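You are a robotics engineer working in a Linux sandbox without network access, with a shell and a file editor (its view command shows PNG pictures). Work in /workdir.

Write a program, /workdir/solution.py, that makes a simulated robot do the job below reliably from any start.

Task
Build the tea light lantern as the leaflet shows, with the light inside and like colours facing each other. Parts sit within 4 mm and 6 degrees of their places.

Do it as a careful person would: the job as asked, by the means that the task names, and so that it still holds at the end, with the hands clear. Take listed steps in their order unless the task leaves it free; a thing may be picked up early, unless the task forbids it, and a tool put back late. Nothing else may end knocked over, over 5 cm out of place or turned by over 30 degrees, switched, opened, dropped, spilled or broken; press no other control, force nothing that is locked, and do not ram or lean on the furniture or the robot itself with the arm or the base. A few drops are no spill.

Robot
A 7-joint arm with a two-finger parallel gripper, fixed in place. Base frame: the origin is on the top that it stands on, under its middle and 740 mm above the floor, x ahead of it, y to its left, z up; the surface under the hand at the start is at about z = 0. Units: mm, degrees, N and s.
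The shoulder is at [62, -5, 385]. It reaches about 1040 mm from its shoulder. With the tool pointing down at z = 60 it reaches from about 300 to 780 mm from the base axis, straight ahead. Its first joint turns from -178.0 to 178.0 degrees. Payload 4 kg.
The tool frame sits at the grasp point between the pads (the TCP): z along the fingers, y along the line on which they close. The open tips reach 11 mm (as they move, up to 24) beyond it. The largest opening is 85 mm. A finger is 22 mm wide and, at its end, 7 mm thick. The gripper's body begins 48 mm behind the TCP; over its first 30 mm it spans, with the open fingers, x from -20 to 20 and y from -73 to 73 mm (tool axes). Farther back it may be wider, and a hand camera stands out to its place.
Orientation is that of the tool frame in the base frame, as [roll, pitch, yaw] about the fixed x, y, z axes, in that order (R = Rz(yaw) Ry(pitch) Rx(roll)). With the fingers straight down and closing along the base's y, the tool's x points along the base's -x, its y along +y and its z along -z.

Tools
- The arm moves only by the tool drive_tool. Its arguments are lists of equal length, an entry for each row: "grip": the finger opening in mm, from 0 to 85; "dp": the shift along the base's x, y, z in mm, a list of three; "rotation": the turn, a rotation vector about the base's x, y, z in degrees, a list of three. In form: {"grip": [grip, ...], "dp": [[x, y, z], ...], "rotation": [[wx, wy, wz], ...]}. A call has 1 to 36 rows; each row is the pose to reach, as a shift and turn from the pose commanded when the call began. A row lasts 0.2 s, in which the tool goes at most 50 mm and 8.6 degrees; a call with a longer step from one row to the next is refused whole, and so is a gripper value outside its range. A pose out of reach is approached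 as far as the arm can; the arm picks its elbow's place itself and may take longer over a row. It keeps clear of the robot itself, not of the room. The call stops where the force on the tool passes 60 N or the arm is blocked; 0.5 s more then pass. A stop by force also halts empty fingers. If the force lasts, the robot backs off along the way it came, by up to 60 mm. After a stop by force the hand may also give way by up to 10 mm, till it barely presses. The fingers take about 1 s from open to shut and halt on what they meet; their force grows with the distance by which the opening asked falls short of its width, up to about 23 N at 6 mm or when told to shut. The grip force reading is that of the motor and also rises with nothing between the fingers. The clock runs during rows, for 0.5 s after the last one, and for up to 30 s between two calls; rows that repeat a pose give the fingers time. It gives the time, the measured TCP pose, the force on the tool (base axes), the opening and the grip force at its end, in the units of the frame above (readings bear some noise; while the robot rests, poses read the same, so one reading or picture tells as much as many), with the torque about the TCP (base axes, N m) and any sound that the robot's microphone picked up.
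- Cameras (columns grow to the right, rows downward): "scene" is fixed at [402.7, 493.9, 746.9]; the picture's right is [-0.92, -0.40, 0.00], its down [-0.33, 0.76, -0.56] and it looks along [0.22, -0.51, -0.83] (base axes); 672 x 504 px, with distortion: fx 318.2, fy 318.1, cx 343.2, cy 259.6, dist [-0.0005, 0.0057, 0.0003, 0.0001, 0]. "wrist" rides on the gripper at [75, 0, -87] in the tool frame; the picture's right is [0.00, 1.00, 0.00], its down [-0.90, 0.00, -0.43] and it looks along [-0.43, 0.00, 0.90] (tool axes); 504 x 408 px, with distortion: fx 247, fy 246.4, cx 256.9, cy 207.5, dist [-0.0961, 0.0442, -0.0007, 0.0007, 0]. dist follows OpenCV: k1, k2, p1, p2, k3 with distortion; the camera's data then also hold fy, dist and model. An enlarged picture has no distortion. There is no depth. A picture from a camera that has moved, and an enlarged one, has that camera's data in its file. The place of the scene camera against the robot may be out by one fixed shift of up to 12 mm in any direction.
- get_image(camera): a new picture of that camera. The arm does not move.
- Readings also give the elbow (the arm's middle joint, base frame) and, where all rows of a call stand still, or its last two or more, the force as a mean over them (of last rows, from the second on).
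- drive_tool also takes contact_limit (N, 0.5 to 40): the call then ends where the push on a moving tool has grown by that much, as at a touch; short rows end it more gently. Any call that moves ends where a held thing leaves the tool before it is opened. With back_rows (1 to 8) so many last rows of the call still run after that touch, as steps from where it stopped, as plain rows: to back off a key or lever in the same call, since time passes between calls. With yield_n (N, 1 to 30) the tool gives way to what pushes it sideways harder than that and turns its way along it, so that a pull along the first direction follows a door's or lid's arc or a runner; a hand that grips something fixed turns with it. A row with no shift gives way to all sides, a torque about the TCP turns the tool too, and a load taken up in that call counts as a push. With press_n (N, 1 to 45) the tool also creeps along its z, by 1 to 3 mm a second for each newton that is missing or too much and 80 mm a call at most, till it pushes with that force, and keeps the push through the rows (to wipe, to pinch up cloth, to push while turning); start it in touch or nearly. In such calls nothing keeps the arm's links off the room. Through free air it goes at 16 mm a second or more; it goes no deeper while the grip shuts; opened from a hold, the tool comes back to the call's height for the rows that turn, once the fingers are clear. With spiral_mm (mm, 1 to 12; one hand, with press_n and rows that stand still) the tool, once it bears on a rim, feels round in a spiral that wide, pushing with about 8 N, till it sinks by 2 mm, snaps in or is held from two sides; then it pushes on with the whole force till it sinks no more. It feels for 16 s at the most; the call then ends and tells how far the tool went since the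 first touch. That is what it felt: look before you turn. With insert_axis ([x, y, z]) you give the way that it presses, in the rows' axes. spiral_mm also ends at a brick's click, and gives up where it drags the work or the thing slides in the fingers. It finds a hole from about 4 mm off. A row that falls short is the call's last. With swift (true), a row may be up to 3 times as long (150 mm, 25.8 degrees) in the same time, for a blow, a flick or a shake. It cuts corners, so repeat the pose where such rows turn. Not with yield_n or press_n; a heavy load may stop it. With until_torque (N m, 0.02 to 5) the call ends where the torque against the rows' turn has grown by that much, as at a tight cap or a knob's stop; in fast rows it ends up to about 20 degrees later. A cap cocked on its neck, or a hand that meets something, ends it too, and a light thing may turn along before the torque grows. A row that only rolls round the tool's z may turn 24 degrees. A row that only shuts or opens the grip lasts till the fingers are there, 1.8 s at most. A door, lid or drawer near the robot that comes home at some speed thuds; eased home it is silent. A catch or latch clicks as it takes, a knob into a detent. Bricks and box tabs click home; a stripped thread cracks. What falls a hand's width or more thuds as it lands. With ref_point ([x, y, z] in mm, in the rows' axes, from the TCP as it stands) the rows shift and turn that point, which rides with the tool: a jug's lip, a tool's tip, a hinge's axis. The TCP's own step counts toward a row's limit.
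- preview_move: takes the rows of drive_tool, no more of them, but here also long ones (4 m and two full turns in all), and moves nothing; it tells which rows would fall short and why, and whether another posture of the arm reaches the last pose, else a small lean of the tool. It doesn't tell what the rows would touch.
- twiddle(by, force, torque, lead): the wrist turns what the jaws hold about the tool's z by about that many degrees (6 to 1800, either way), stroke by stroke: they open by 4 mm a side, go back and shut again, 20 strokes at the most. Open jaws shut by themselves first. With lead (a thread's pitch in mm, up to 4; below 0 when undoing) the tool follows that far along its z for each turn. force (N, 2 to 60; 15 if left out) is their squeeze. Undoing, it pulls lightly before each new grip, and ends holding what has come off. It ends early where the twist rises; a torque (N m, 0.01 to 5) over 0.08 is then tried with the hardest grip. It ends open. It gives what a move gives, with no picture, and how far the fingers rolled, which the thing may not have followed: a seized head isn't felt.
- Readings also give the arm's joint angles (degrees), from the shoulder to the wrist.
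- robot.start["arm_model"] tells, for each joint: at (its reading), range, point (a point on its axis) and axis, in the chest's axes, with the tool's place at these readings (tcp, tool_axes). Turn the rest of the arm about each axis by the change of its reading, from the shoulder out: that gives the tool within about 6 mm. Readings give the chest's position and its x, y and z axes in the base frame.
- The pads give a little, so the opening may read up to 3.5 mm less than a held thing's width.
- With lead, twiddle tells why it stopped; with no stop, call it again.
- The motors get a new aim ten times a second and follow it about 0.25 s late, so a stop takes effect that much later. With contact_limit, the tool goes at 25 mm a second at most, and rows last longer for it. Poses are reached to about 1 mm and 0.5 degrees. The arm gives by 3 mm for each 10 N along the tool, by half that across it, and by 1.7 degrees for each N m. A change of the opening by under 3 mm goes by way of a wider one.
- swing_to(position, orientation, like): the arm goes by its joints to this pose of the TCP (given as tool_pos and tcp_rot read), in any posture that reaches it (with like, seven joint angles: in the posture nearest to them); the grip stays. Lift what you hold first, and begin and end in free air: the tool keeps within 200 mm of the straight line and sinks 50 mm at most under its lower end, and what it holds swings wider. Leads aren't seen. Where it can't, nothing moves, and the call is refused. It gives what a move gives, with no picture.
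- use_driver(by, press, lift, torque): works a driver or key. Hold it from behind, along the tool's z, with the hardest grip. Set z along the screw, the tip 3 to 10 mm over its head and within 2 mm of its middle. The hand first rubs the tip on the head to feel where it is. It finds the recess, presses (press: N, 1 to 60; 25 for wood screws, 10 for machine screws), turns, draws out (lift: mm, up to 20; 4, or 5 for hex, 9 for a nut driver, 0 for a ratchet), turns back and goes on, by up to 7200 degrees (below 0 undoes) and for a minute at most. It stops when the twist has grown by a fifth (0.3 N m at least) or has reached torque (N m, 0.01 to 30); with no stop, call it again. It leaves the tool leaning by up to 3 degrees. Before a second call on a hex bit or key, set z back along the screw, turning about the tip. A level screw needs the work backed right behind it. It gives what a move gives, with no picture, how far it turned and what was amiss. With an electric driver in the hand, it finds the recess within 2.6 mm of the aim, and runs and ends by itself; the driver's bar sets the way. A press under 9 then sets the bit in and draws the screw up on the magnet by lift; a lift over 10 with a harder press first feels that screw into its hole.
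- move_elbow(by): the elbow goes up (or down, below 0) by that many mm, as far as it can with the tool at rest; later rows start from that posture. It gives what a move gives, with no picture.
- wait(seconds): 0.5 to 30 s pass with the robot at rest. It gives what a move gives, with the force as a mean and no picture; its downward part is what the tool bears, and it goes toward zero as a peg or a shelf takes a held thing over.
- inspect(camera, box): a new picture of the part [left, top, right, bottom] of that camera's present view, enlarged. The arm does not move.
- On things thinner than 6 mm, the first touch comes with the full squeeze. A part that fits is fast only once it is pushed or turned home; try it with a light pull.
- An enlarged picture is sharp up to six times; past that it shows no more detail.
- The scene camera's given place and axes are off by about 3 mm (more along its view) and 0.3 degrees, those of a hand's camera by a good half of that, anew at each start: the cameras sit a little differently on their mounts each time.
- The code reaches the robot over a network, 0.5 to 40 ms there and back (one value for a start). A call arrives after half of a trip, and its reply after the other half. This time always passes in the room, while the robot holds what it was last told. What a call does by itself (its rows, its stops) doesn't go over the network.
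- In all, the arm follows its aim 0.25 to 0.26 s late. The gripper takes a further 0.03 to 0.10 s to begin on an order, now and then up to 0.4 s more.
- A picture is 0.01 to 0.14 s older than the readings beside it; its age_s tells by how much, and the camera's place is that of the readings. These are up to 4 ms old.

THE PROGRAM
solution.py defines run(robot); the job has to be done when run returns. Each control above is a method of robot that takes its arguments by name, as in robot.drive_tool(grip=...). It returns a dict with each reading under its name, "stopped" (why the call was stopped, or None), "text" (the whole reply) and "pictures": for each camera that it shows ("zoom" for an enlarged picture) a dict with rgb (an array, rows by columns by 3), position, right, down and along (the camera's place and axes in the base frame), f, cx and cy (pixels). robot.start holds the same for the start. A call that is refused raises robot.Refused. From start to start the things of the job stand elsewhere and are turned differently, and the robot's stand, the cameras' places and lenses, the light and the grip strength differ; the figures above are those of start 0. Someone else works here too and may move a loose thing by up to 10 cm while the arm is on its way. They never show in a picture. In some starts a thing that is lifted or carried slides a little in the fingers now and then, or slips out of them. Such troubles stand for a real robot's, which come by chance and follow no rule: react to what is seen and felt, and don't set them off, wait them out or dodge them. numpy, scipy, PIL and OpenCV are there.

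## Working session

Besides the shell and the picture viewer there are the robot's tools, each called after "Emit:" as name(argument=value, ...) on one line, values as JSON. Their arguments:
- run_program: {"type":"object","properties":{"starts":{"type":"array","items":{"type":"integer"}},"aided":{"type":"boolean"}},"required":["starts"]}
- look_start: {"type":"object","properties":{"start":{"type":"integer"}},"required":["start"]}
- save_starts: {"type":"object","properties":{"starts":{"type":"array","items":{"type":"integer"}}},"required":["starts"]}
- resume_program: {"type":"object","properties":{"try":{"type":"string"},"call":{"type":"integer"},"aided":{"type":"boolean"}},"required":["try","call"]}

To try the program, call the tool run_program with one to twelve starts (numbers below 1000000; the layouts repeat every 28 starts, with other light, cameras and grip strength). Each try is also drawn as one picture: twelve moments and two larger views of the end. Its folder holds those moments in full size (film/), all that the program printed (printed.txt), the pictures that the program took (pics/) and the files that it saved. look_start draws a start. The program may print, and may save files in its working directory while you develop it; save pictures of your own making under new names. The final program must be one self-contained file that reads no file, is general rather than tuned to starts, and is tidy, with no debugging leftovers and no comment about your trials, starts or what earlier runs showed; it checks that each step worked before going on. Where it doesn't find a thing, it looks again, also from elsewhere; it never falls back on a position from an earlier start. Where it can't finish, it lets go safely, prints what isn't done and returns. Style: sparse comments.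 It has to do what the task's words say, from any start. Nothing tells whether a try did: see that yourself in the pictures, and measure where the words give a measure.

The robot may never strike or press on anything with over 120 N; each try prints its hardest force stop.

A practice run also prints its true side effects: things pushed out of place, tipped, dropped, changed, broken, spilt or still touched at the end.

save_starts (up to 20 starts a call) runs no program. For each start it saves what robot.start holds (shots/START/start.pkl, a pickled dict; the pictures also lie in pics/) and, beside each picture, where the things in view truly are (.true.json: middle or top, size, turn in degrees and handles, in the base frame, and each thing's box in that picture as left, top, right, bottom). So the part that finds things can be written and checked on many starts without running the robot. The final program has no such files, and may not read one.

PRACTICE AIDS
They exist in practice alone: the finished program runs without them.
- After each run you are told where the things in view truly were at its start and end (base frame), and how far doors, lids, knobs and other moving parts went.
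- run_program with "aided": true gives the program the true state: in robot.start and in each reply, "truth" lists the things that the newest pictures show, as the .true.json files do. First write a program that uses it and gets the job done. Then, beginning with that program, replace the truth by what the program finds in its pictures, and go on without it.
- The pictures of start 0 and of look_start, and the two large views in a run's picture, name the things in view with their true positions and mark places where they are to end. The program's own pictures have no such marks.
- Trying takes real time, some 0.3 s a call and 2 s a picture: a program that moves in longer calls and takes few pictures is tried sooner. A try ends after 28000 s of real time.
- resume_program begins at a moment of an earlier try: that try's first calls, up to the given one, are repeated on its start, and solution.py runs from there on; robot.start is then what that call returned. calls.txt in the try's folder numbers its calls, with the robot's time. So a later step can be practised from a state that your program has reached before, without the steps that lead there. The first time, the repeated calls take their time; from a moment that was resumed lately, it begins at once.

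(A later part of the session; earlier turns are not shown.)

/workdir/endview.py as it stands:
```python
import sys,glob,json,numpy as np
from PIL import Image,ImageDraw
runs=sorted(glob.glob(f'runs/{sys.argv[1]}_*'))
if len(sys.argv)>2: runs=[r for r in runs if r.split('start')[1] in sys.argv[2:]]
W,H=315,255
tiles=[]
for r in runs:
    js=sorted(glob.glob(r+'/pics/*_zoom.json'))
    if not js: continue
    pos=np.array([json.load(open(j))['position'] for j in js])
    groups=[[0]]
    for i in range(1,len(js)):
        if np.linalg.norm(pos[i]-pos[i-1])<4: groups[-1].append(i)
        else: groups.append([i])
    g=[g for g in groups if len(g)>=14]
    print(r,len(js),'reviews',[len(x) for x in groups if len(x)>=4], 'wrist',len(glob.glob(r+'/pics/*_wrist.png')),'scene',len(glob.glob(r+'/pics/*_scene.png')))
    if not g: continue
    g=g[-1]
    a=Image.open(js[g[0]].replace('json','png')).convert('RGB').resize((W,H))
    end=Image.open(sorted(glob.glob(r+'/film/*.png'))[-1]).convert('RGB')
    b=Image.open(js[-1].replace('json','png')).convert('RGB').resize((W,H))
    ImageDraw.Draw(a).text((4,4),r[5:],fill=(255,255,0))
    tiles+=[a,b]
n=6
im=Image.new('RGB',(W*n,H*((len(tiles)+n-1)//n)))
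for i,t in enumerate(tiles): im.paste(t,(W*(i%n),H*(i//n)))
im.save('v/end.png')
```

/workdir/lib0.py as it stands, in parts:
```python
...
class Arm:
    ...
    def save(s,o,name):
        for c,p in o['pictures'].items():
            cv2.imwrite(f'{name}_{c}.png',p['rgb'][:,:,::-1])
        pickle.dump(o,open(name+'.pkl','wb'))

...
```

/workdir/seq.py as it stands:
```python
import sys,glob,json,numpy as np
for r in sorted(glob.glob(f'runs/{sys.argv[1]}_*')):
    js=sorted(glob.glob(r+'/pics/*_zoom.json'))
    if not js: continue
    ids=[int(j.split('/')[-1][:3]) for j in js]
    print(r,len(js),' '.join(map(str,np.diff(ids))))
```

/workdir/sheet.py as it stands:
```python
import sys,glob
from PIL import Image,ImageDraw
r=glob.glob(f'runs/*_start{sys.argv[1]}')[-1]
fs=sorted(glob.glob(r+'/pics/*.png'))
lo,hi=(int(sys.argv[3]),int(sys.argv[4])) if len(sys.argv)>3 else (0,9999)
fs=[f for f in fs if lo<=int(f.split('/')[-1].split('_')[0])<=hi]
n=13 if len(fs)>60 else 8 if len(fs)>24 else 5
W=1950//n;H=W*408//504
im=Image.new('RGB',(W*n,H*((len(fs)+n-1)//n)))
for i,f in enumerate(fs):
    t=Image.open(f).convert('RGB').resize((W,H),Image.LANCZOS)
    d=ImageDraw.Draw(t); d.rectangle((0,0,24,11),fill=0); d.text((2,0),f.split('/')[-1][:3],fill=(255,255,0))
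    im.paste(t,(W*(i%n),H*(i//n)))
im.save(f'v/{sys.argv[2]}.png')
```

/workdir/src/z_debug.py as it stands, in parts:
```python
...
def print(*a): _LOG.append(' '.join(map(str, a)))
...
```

```bash
cd /workdir && sed -i 's/len(g)>=14/len(g)>=4/' endview.py && python endview.py 040 && python seq.py 040; cmp solution.py runs/040_start1011/solution.py && echo identical
```

```text
runs/040_start1011 99 reviews [18] wrist 5 scene 2
runs/040_start1012 104 reviews [18] wrist 5 scene 2
runs/040_start1013 103 reviews [18] wrist 6 scene 2
runs/040_start1014 99 reviews [18] wrist 5 scene 2
runs/040_start1016 99 reviews [18] wrist 5 scene 2
runs/040_start1017 102 reviews [18] wrist 5 scene 2
runs/040_start1018 104 reviews [18] wrist 5 scene 2
runs/040_start1019 99 reviews [18] wrist 5 scene 2
runs/040_start1020 99 reviews [18] wrist 5 scene 2
runs/040_start1021 99 reviews [18] wrist 5 scene 2
runs/040_start1022 99 reviews [18] wrist 5 scene 2
runs/040_start1023 118 reviews [6, 18] wrist 6 scene 2
runs/040_start1011 99 1 2 3 2 2 3 6 3 3 4 3 7 5 4 11 3 1 3 6 6 2 11 3 1 3 6 4 5 5 3 1 3 5 5 2 5 3 1 3 6 4 5 5 4 1 2 6 5 2 11 4 1 2 3 7 2 11 3 1 2 6 4 2 11 3 1 3 9 8 2 8 4 1 3 1 2 1 2 1 2 1 2 1 2 1 2 1 2 1 2 1 2 10 4 2 10 3 1
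runs/040_start1012 104 1 2 3 2 2 3 4 4 4 3 3 6 5 2 4 4 1 2 9 7 2 9 3 1 3 6 4 3 7 3 1 3 7 4 3 11 3 1 2 5 6 4 6 3 1 2 4 4 2 12 3 1 2 6 5 2 7 3 1 3 9 6 1 6 4 10 4 2 6 3 1 2 6 4 2 5 4 1 3 1 2 1 2 1 2 1 2 1 2 1 2 1 2 1 2 1 2 7 5 2 10 3 1
runs/040_start1013 103 1 2 4 2 2 3 4 3 3 5 3 6 3 5 3 5 5 2 11 4 1 2 8 4 3 7 3 1 3 4 5 3 11 3 1 3 4 7 3 5 4 1 2 4 5 4 7 3 1 3 5 6 2 9 3 1 2 4 5 2 10 3 1 2 10 7 3 6 3 1 2 6 6 2 11 3 1 3 1 2 1 3 1 2 1 2 1 2 1 2 1 2 1 2 1 2 4 7 2 9 3 1
runs/040_start1014 99 1 4 2 2 3 2 5 3 3 4 3 5 5 3 11 3 1 3 4 5 2 5 4 1 2 10 5 3 10 3 1 3 4 6 2 12 3 1 2 6 5 5 11 3 1 3 5 4 3 4 3 1 4 6 5 2 11 3 1 2 5 6 2 8 3 1 2 4 4 2 8 3 1 3 1 2 1 2 1 2 1 2 1 2 1 3 1 2 1 2 1 2 5 4 3 9 3 1
runs/040_start1016 99 1 3 3 2 2 3 2 4 3 4 3 5 11 2 9 3 1 3 5 7 2 9 3 1 3 3 10 2 12 3 1 4 5 5 5 6 3 1 2 6 5 4 11 3 1 3 4 7 2 6 3 1 2 4 7 2 6 3 1 2 8 4 2 8 3 1 2 4 4 2 11 3 1 5 1 2 1 2 1 2 1 2 1 2 1 2 1 2 1 2 1 2 6 4 2 9 3 1
runs/040_start1017 102 1 2 2 3 2 3 4 4 5 4 2 4 3 3 8 5 3 5 3 1 3 6 4 5 7 4 1 2 6 5 2 12 3 1 2 5 4 3 9 3 1 3 5 6 4 6 3 1 2 4 4 2 11 4 1 3 3 6 2 10 3 1 2 7 5 2 10 3 1 2 5 8 2 7 3 1 4 1 2 1 2 1 2 1 2 1 2 1 2 1 2 1 2 1 2 7 5 2 9 3 1
runs/040_start1018 104 1 2 3 2 2 3 4 4 4 3 3 6 6 3 11 3 1 3 6 5 2 12 4 1 2 5 6 3 8 3 1 3 8 4 3 11 3 1 2 10 9 5 6 4 1 2 6 5 2 11 4 1 3 5 5 1 6 5 3 4 3 7 3 1 3 4 5 2 7 3 1 2 5 3 2 9 3 1 3 1 2 1 2 1 2 1 2 1 2 1 2 1 2 1 2 1 3 4 10 2 8 3 1
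runs/040_start1019 99 1 2 2 3 2 3 4 4 4 3 3 9 5 2 6 4 1 3 11 6 2 12 4 1 3 6 5 3 11 3 1 3 10 7 3 5 4 1 2 4 7 5 7 4 1 2 7 4 2 11 4 1 2 5 6 2 8 3 1 2 6 4 2 11 3 1 2 5 4 2 11 3 1 3 1 2 1 2 1 2 1 3 1 2 1 2 1 2 1 2 1 2 5 6 2 9 3 1
runs/040_start1020 99 1 2 2 3 2 2 3 4 5 4 3 5 6 2 11 4 1 3 8 5 3 10 4 1 4 7 5 3 9 3 1 3 4 5 2 11 4 1 2 4 6 5 7 4 1 2 6 5 2 6 3 1 3 4 4 3 8 4 1 2 10 5 2 11 3 1 2 6 5 2 11 3 1 3 1 2 1 2 1 3 1 2 1 2 1 2 1 2 1 2 1 2 5 5 2 4 3 1
runs/040_start1021 99 2 2 2 3 2 3 4 4 4 3 3 5 7 2 9 3 1 3 4 5 2 12 4 1 2 4 5 2 5 4 1 3 5 6 2 11 3 1 2 5 4 5 5 4 1 2 3 6 2 5 3 1 3 5 4 3 7 4 1 2 6 5 2 5 3 1 2 4 5 2 11 3 1 3 1 2 1 2 1 2 1 2 1 2 1 2 1 2 1 3 1 2 6 4 3 4 3 1
runs/040_start1022 99 1 5 4 2 2 3 4 3 3 4 3 8 5 3 5 3 1 3 4 5 2 6 4 1 2 4 6 2 6 4 1 2 5 6 2 5 3 1 3 4 5 2 11 4 1 2 7 4 3 11 3 1 2 3 7 2 9 3 1 3 5 4 2 9 3 1 3 6 4 3 5 3 1 3 1 4 1 2 1 2 1 2 1 2 1 2 1 2 1 2 1 2 6 4 2 9 4 1
runs/040_start1023 118 1 2 3 2 2 3 4 4 4 3 3 4 6 3 3 4 1 3 4 5 3 12 3 1 3 3 6 8 2 3 3 3 2 4 5 4 2 5 3 1 4 1 2 1 2 1 2 10 6 2 9 3 1 5 5 5 2 10 3 1 2 7 5 2 10 3 1 3 3 5 3 4 3 1 2 6 4 2 6 3 1 3 4 5 2 4 3 1 4 1 2 1 2 1 2 1 2 1 2 1 2 1 2 1 2 1 2 3 4 4 2 6 5 2 9 3 1
identical
```

View /workdir/v/end.png

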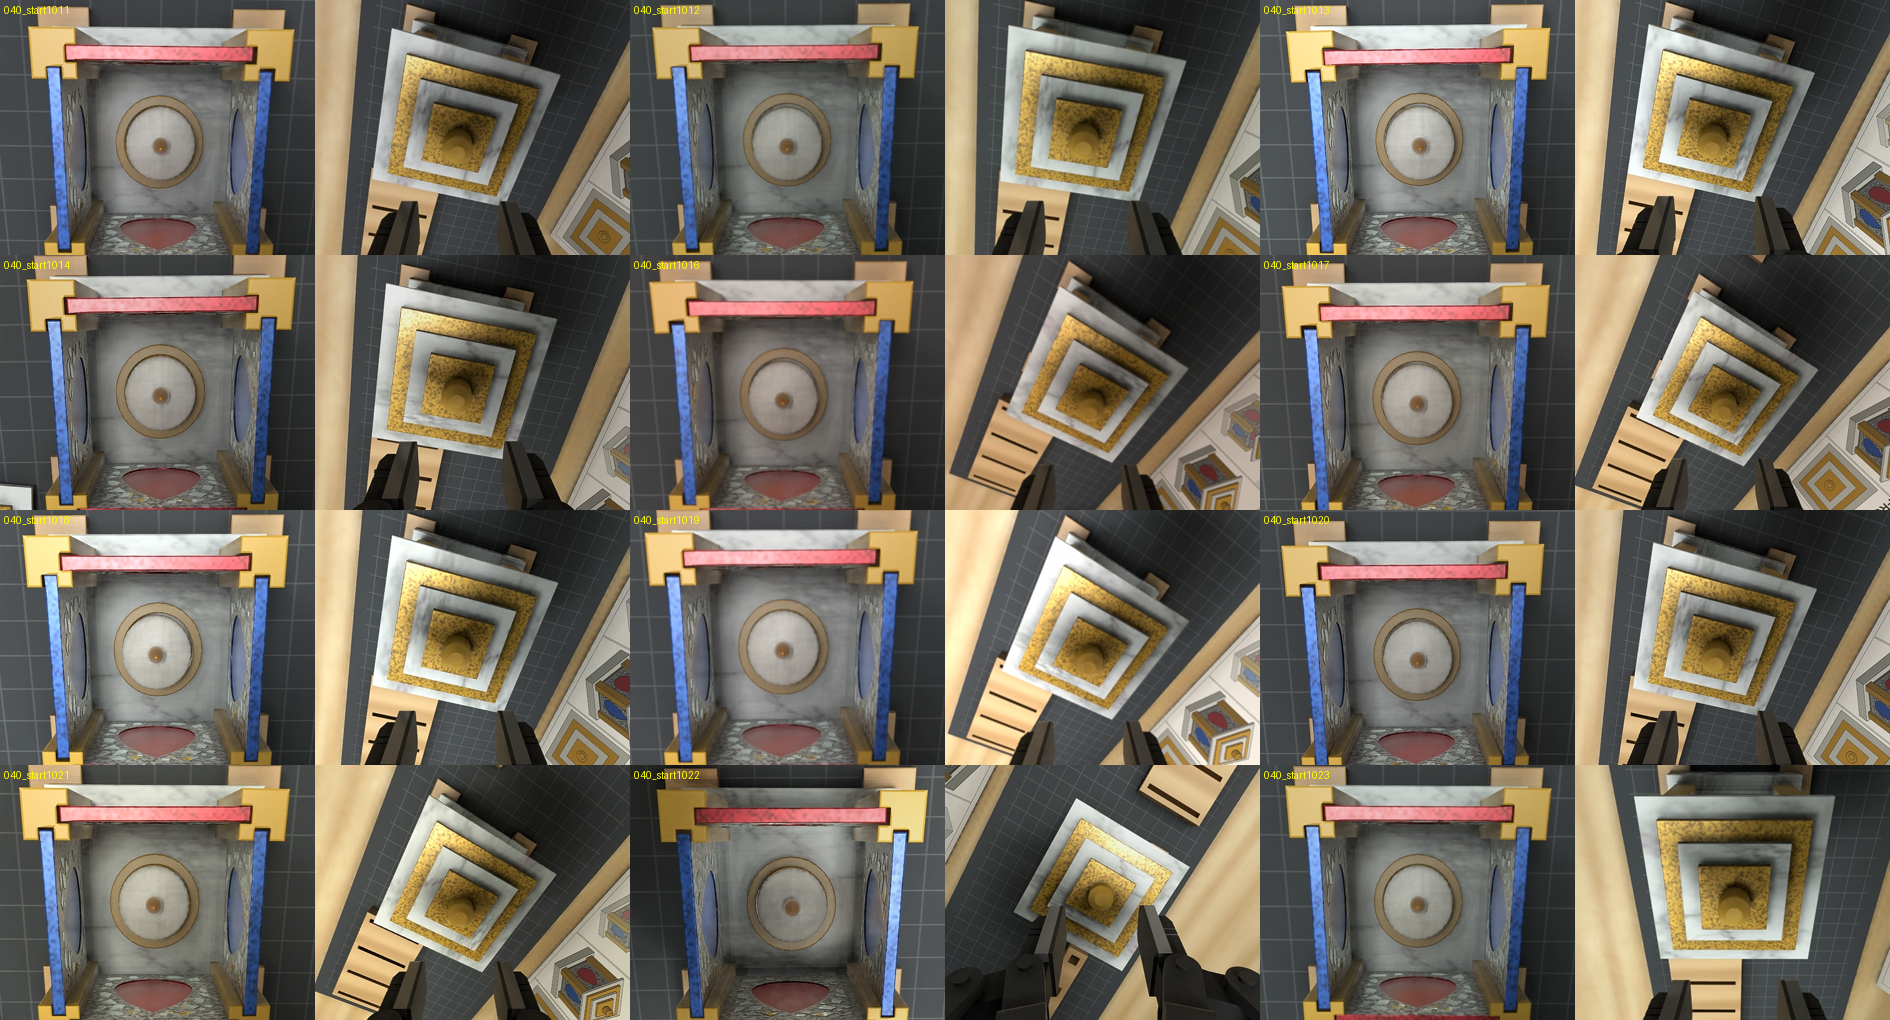

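```bash
cd /workdir && python sheet.py 1023 s1 && python sheet.py 1012 a1 235 290 && python sheet.py 1018 a2 215 265 && python sheet.py 1013 a3 30 70 && python - <<'E'
from PIL import Image
ims=[Image.open(f'/workdir/v/a{k}.png') for k in (1,2,3)]
ims=[i.resize((i.width*2//3,i.height*2//3),Image.LANCZOS) for i in ims]
o=Image.new('RGB',(ims[0].width,sum(i.height+14 for i in ims)),'white');y=0
for i in ims:o.paste(i,(0,y));y+=i.height+14
o.save('/workdir/v/s2.png');print(o.size)
E
```

```text
(1300, 1932)
```

View /workdir/v/s1.png

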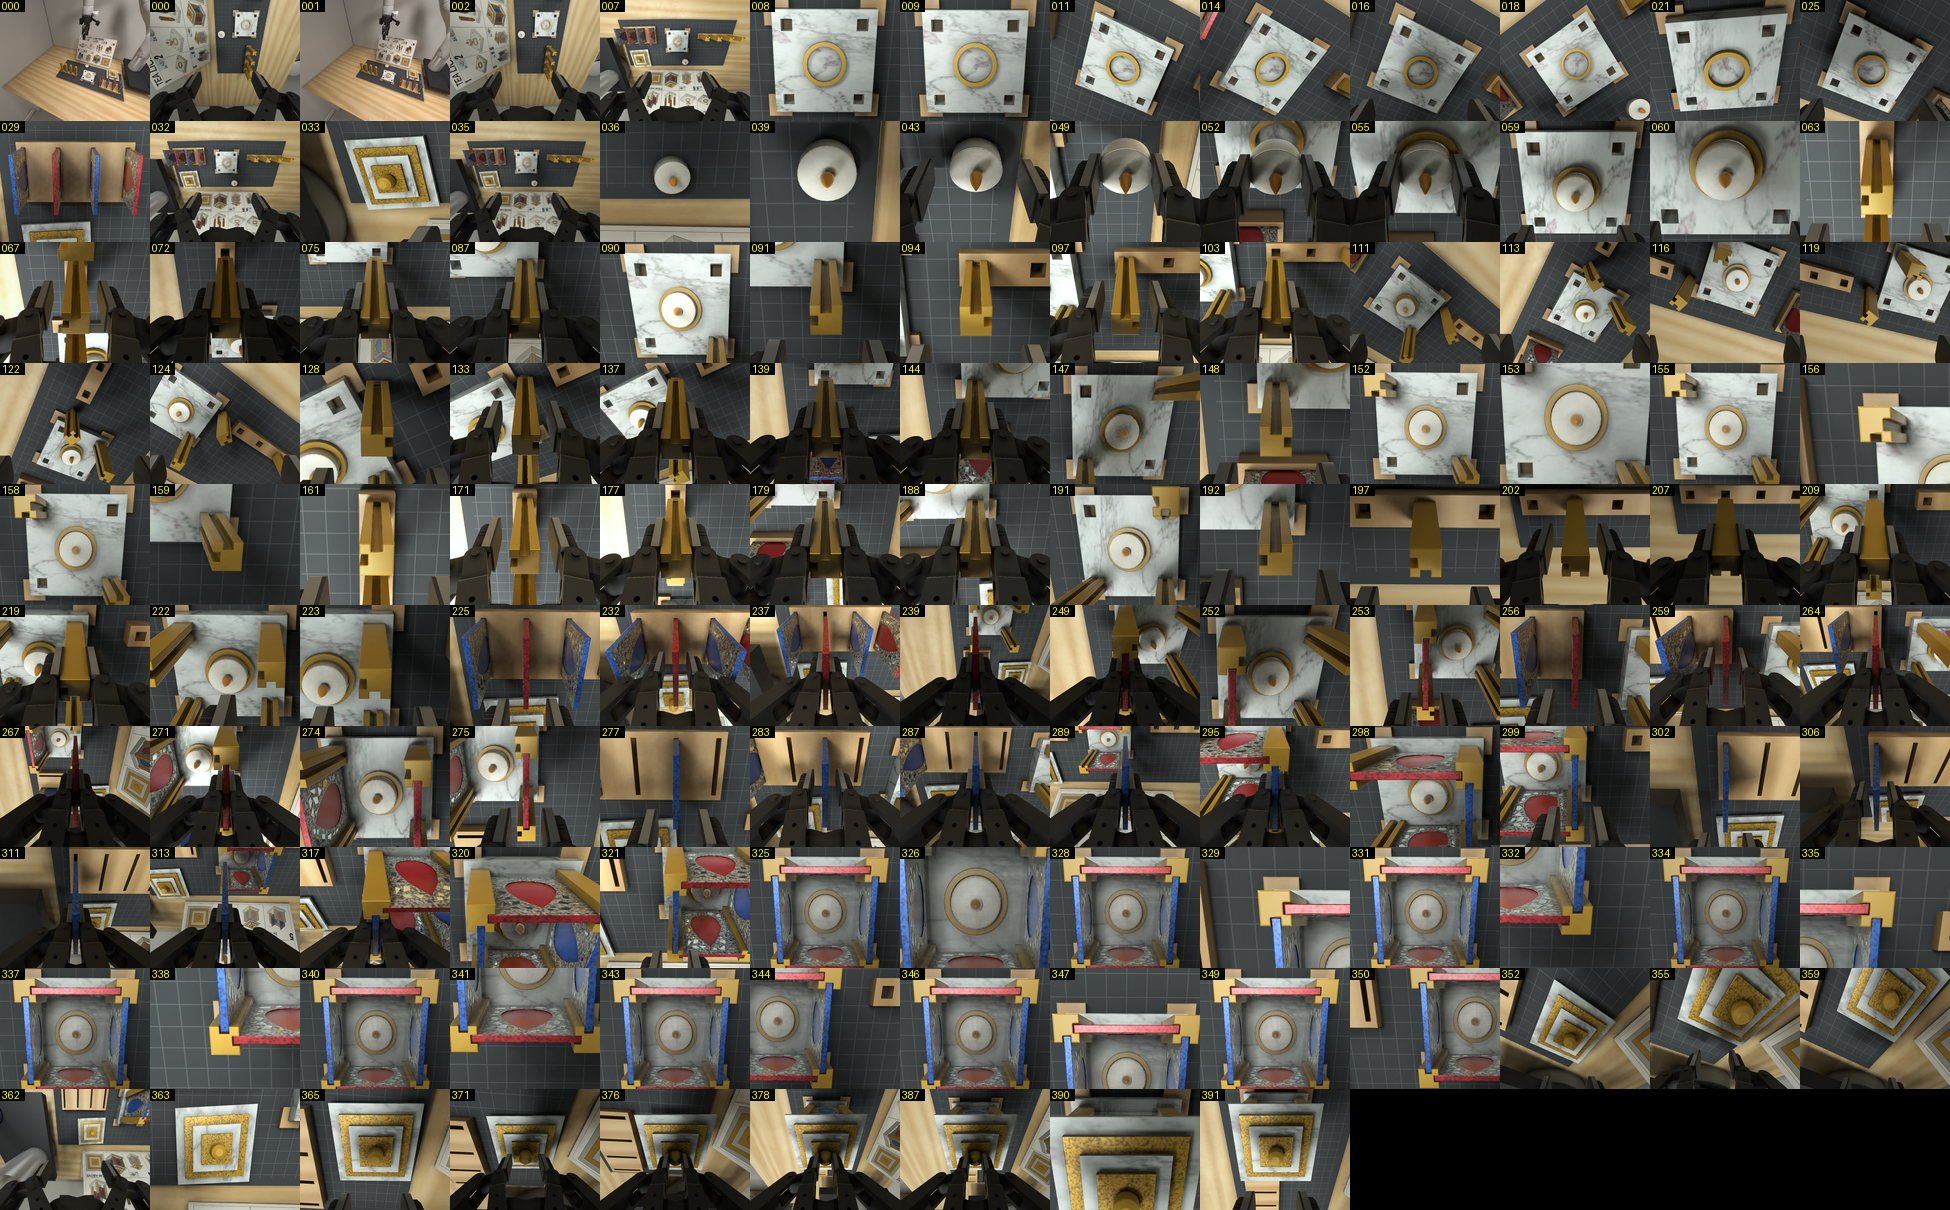

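View /workdir/v/s2.png

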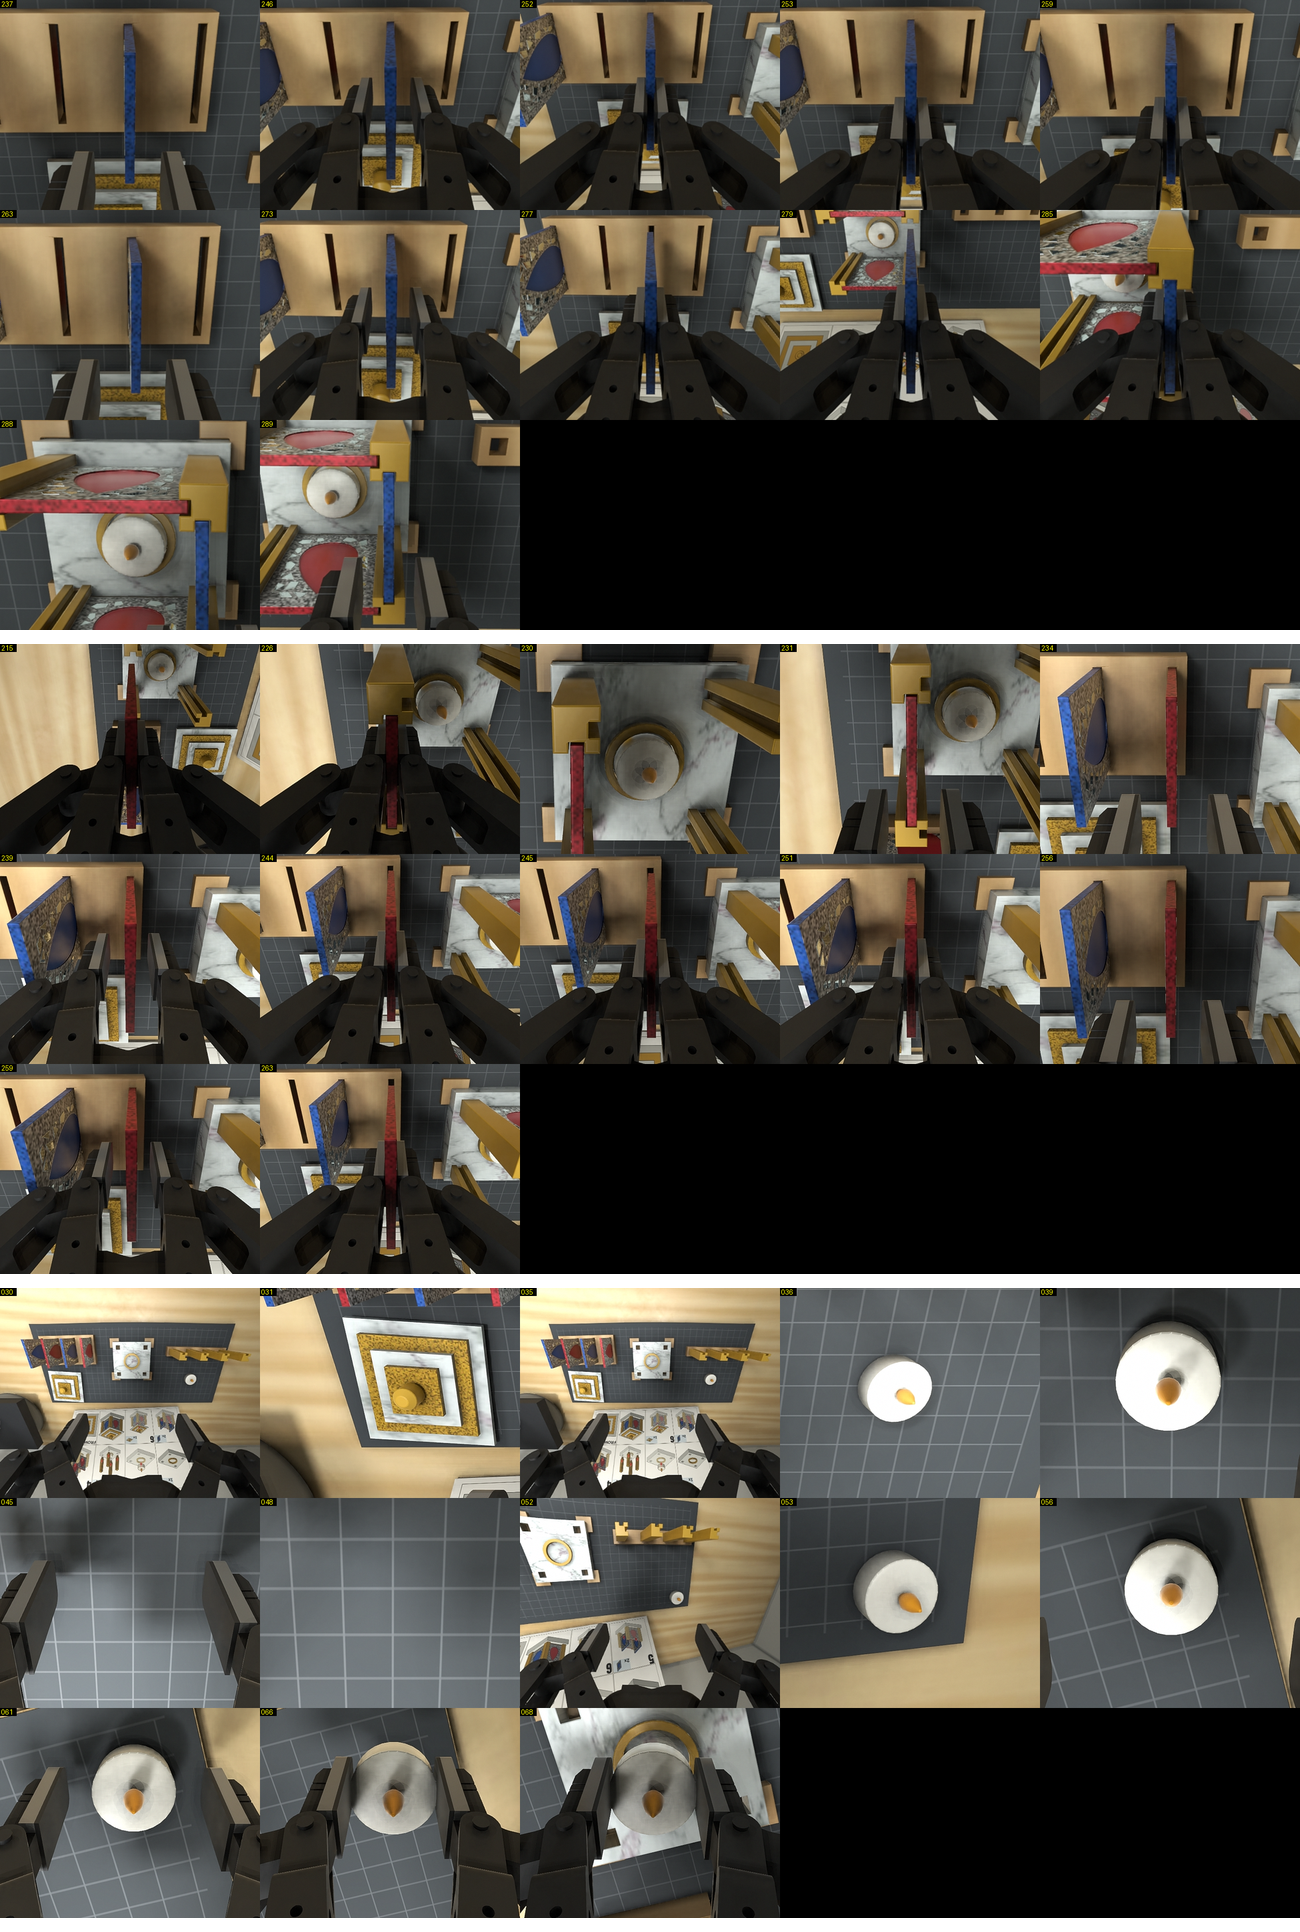

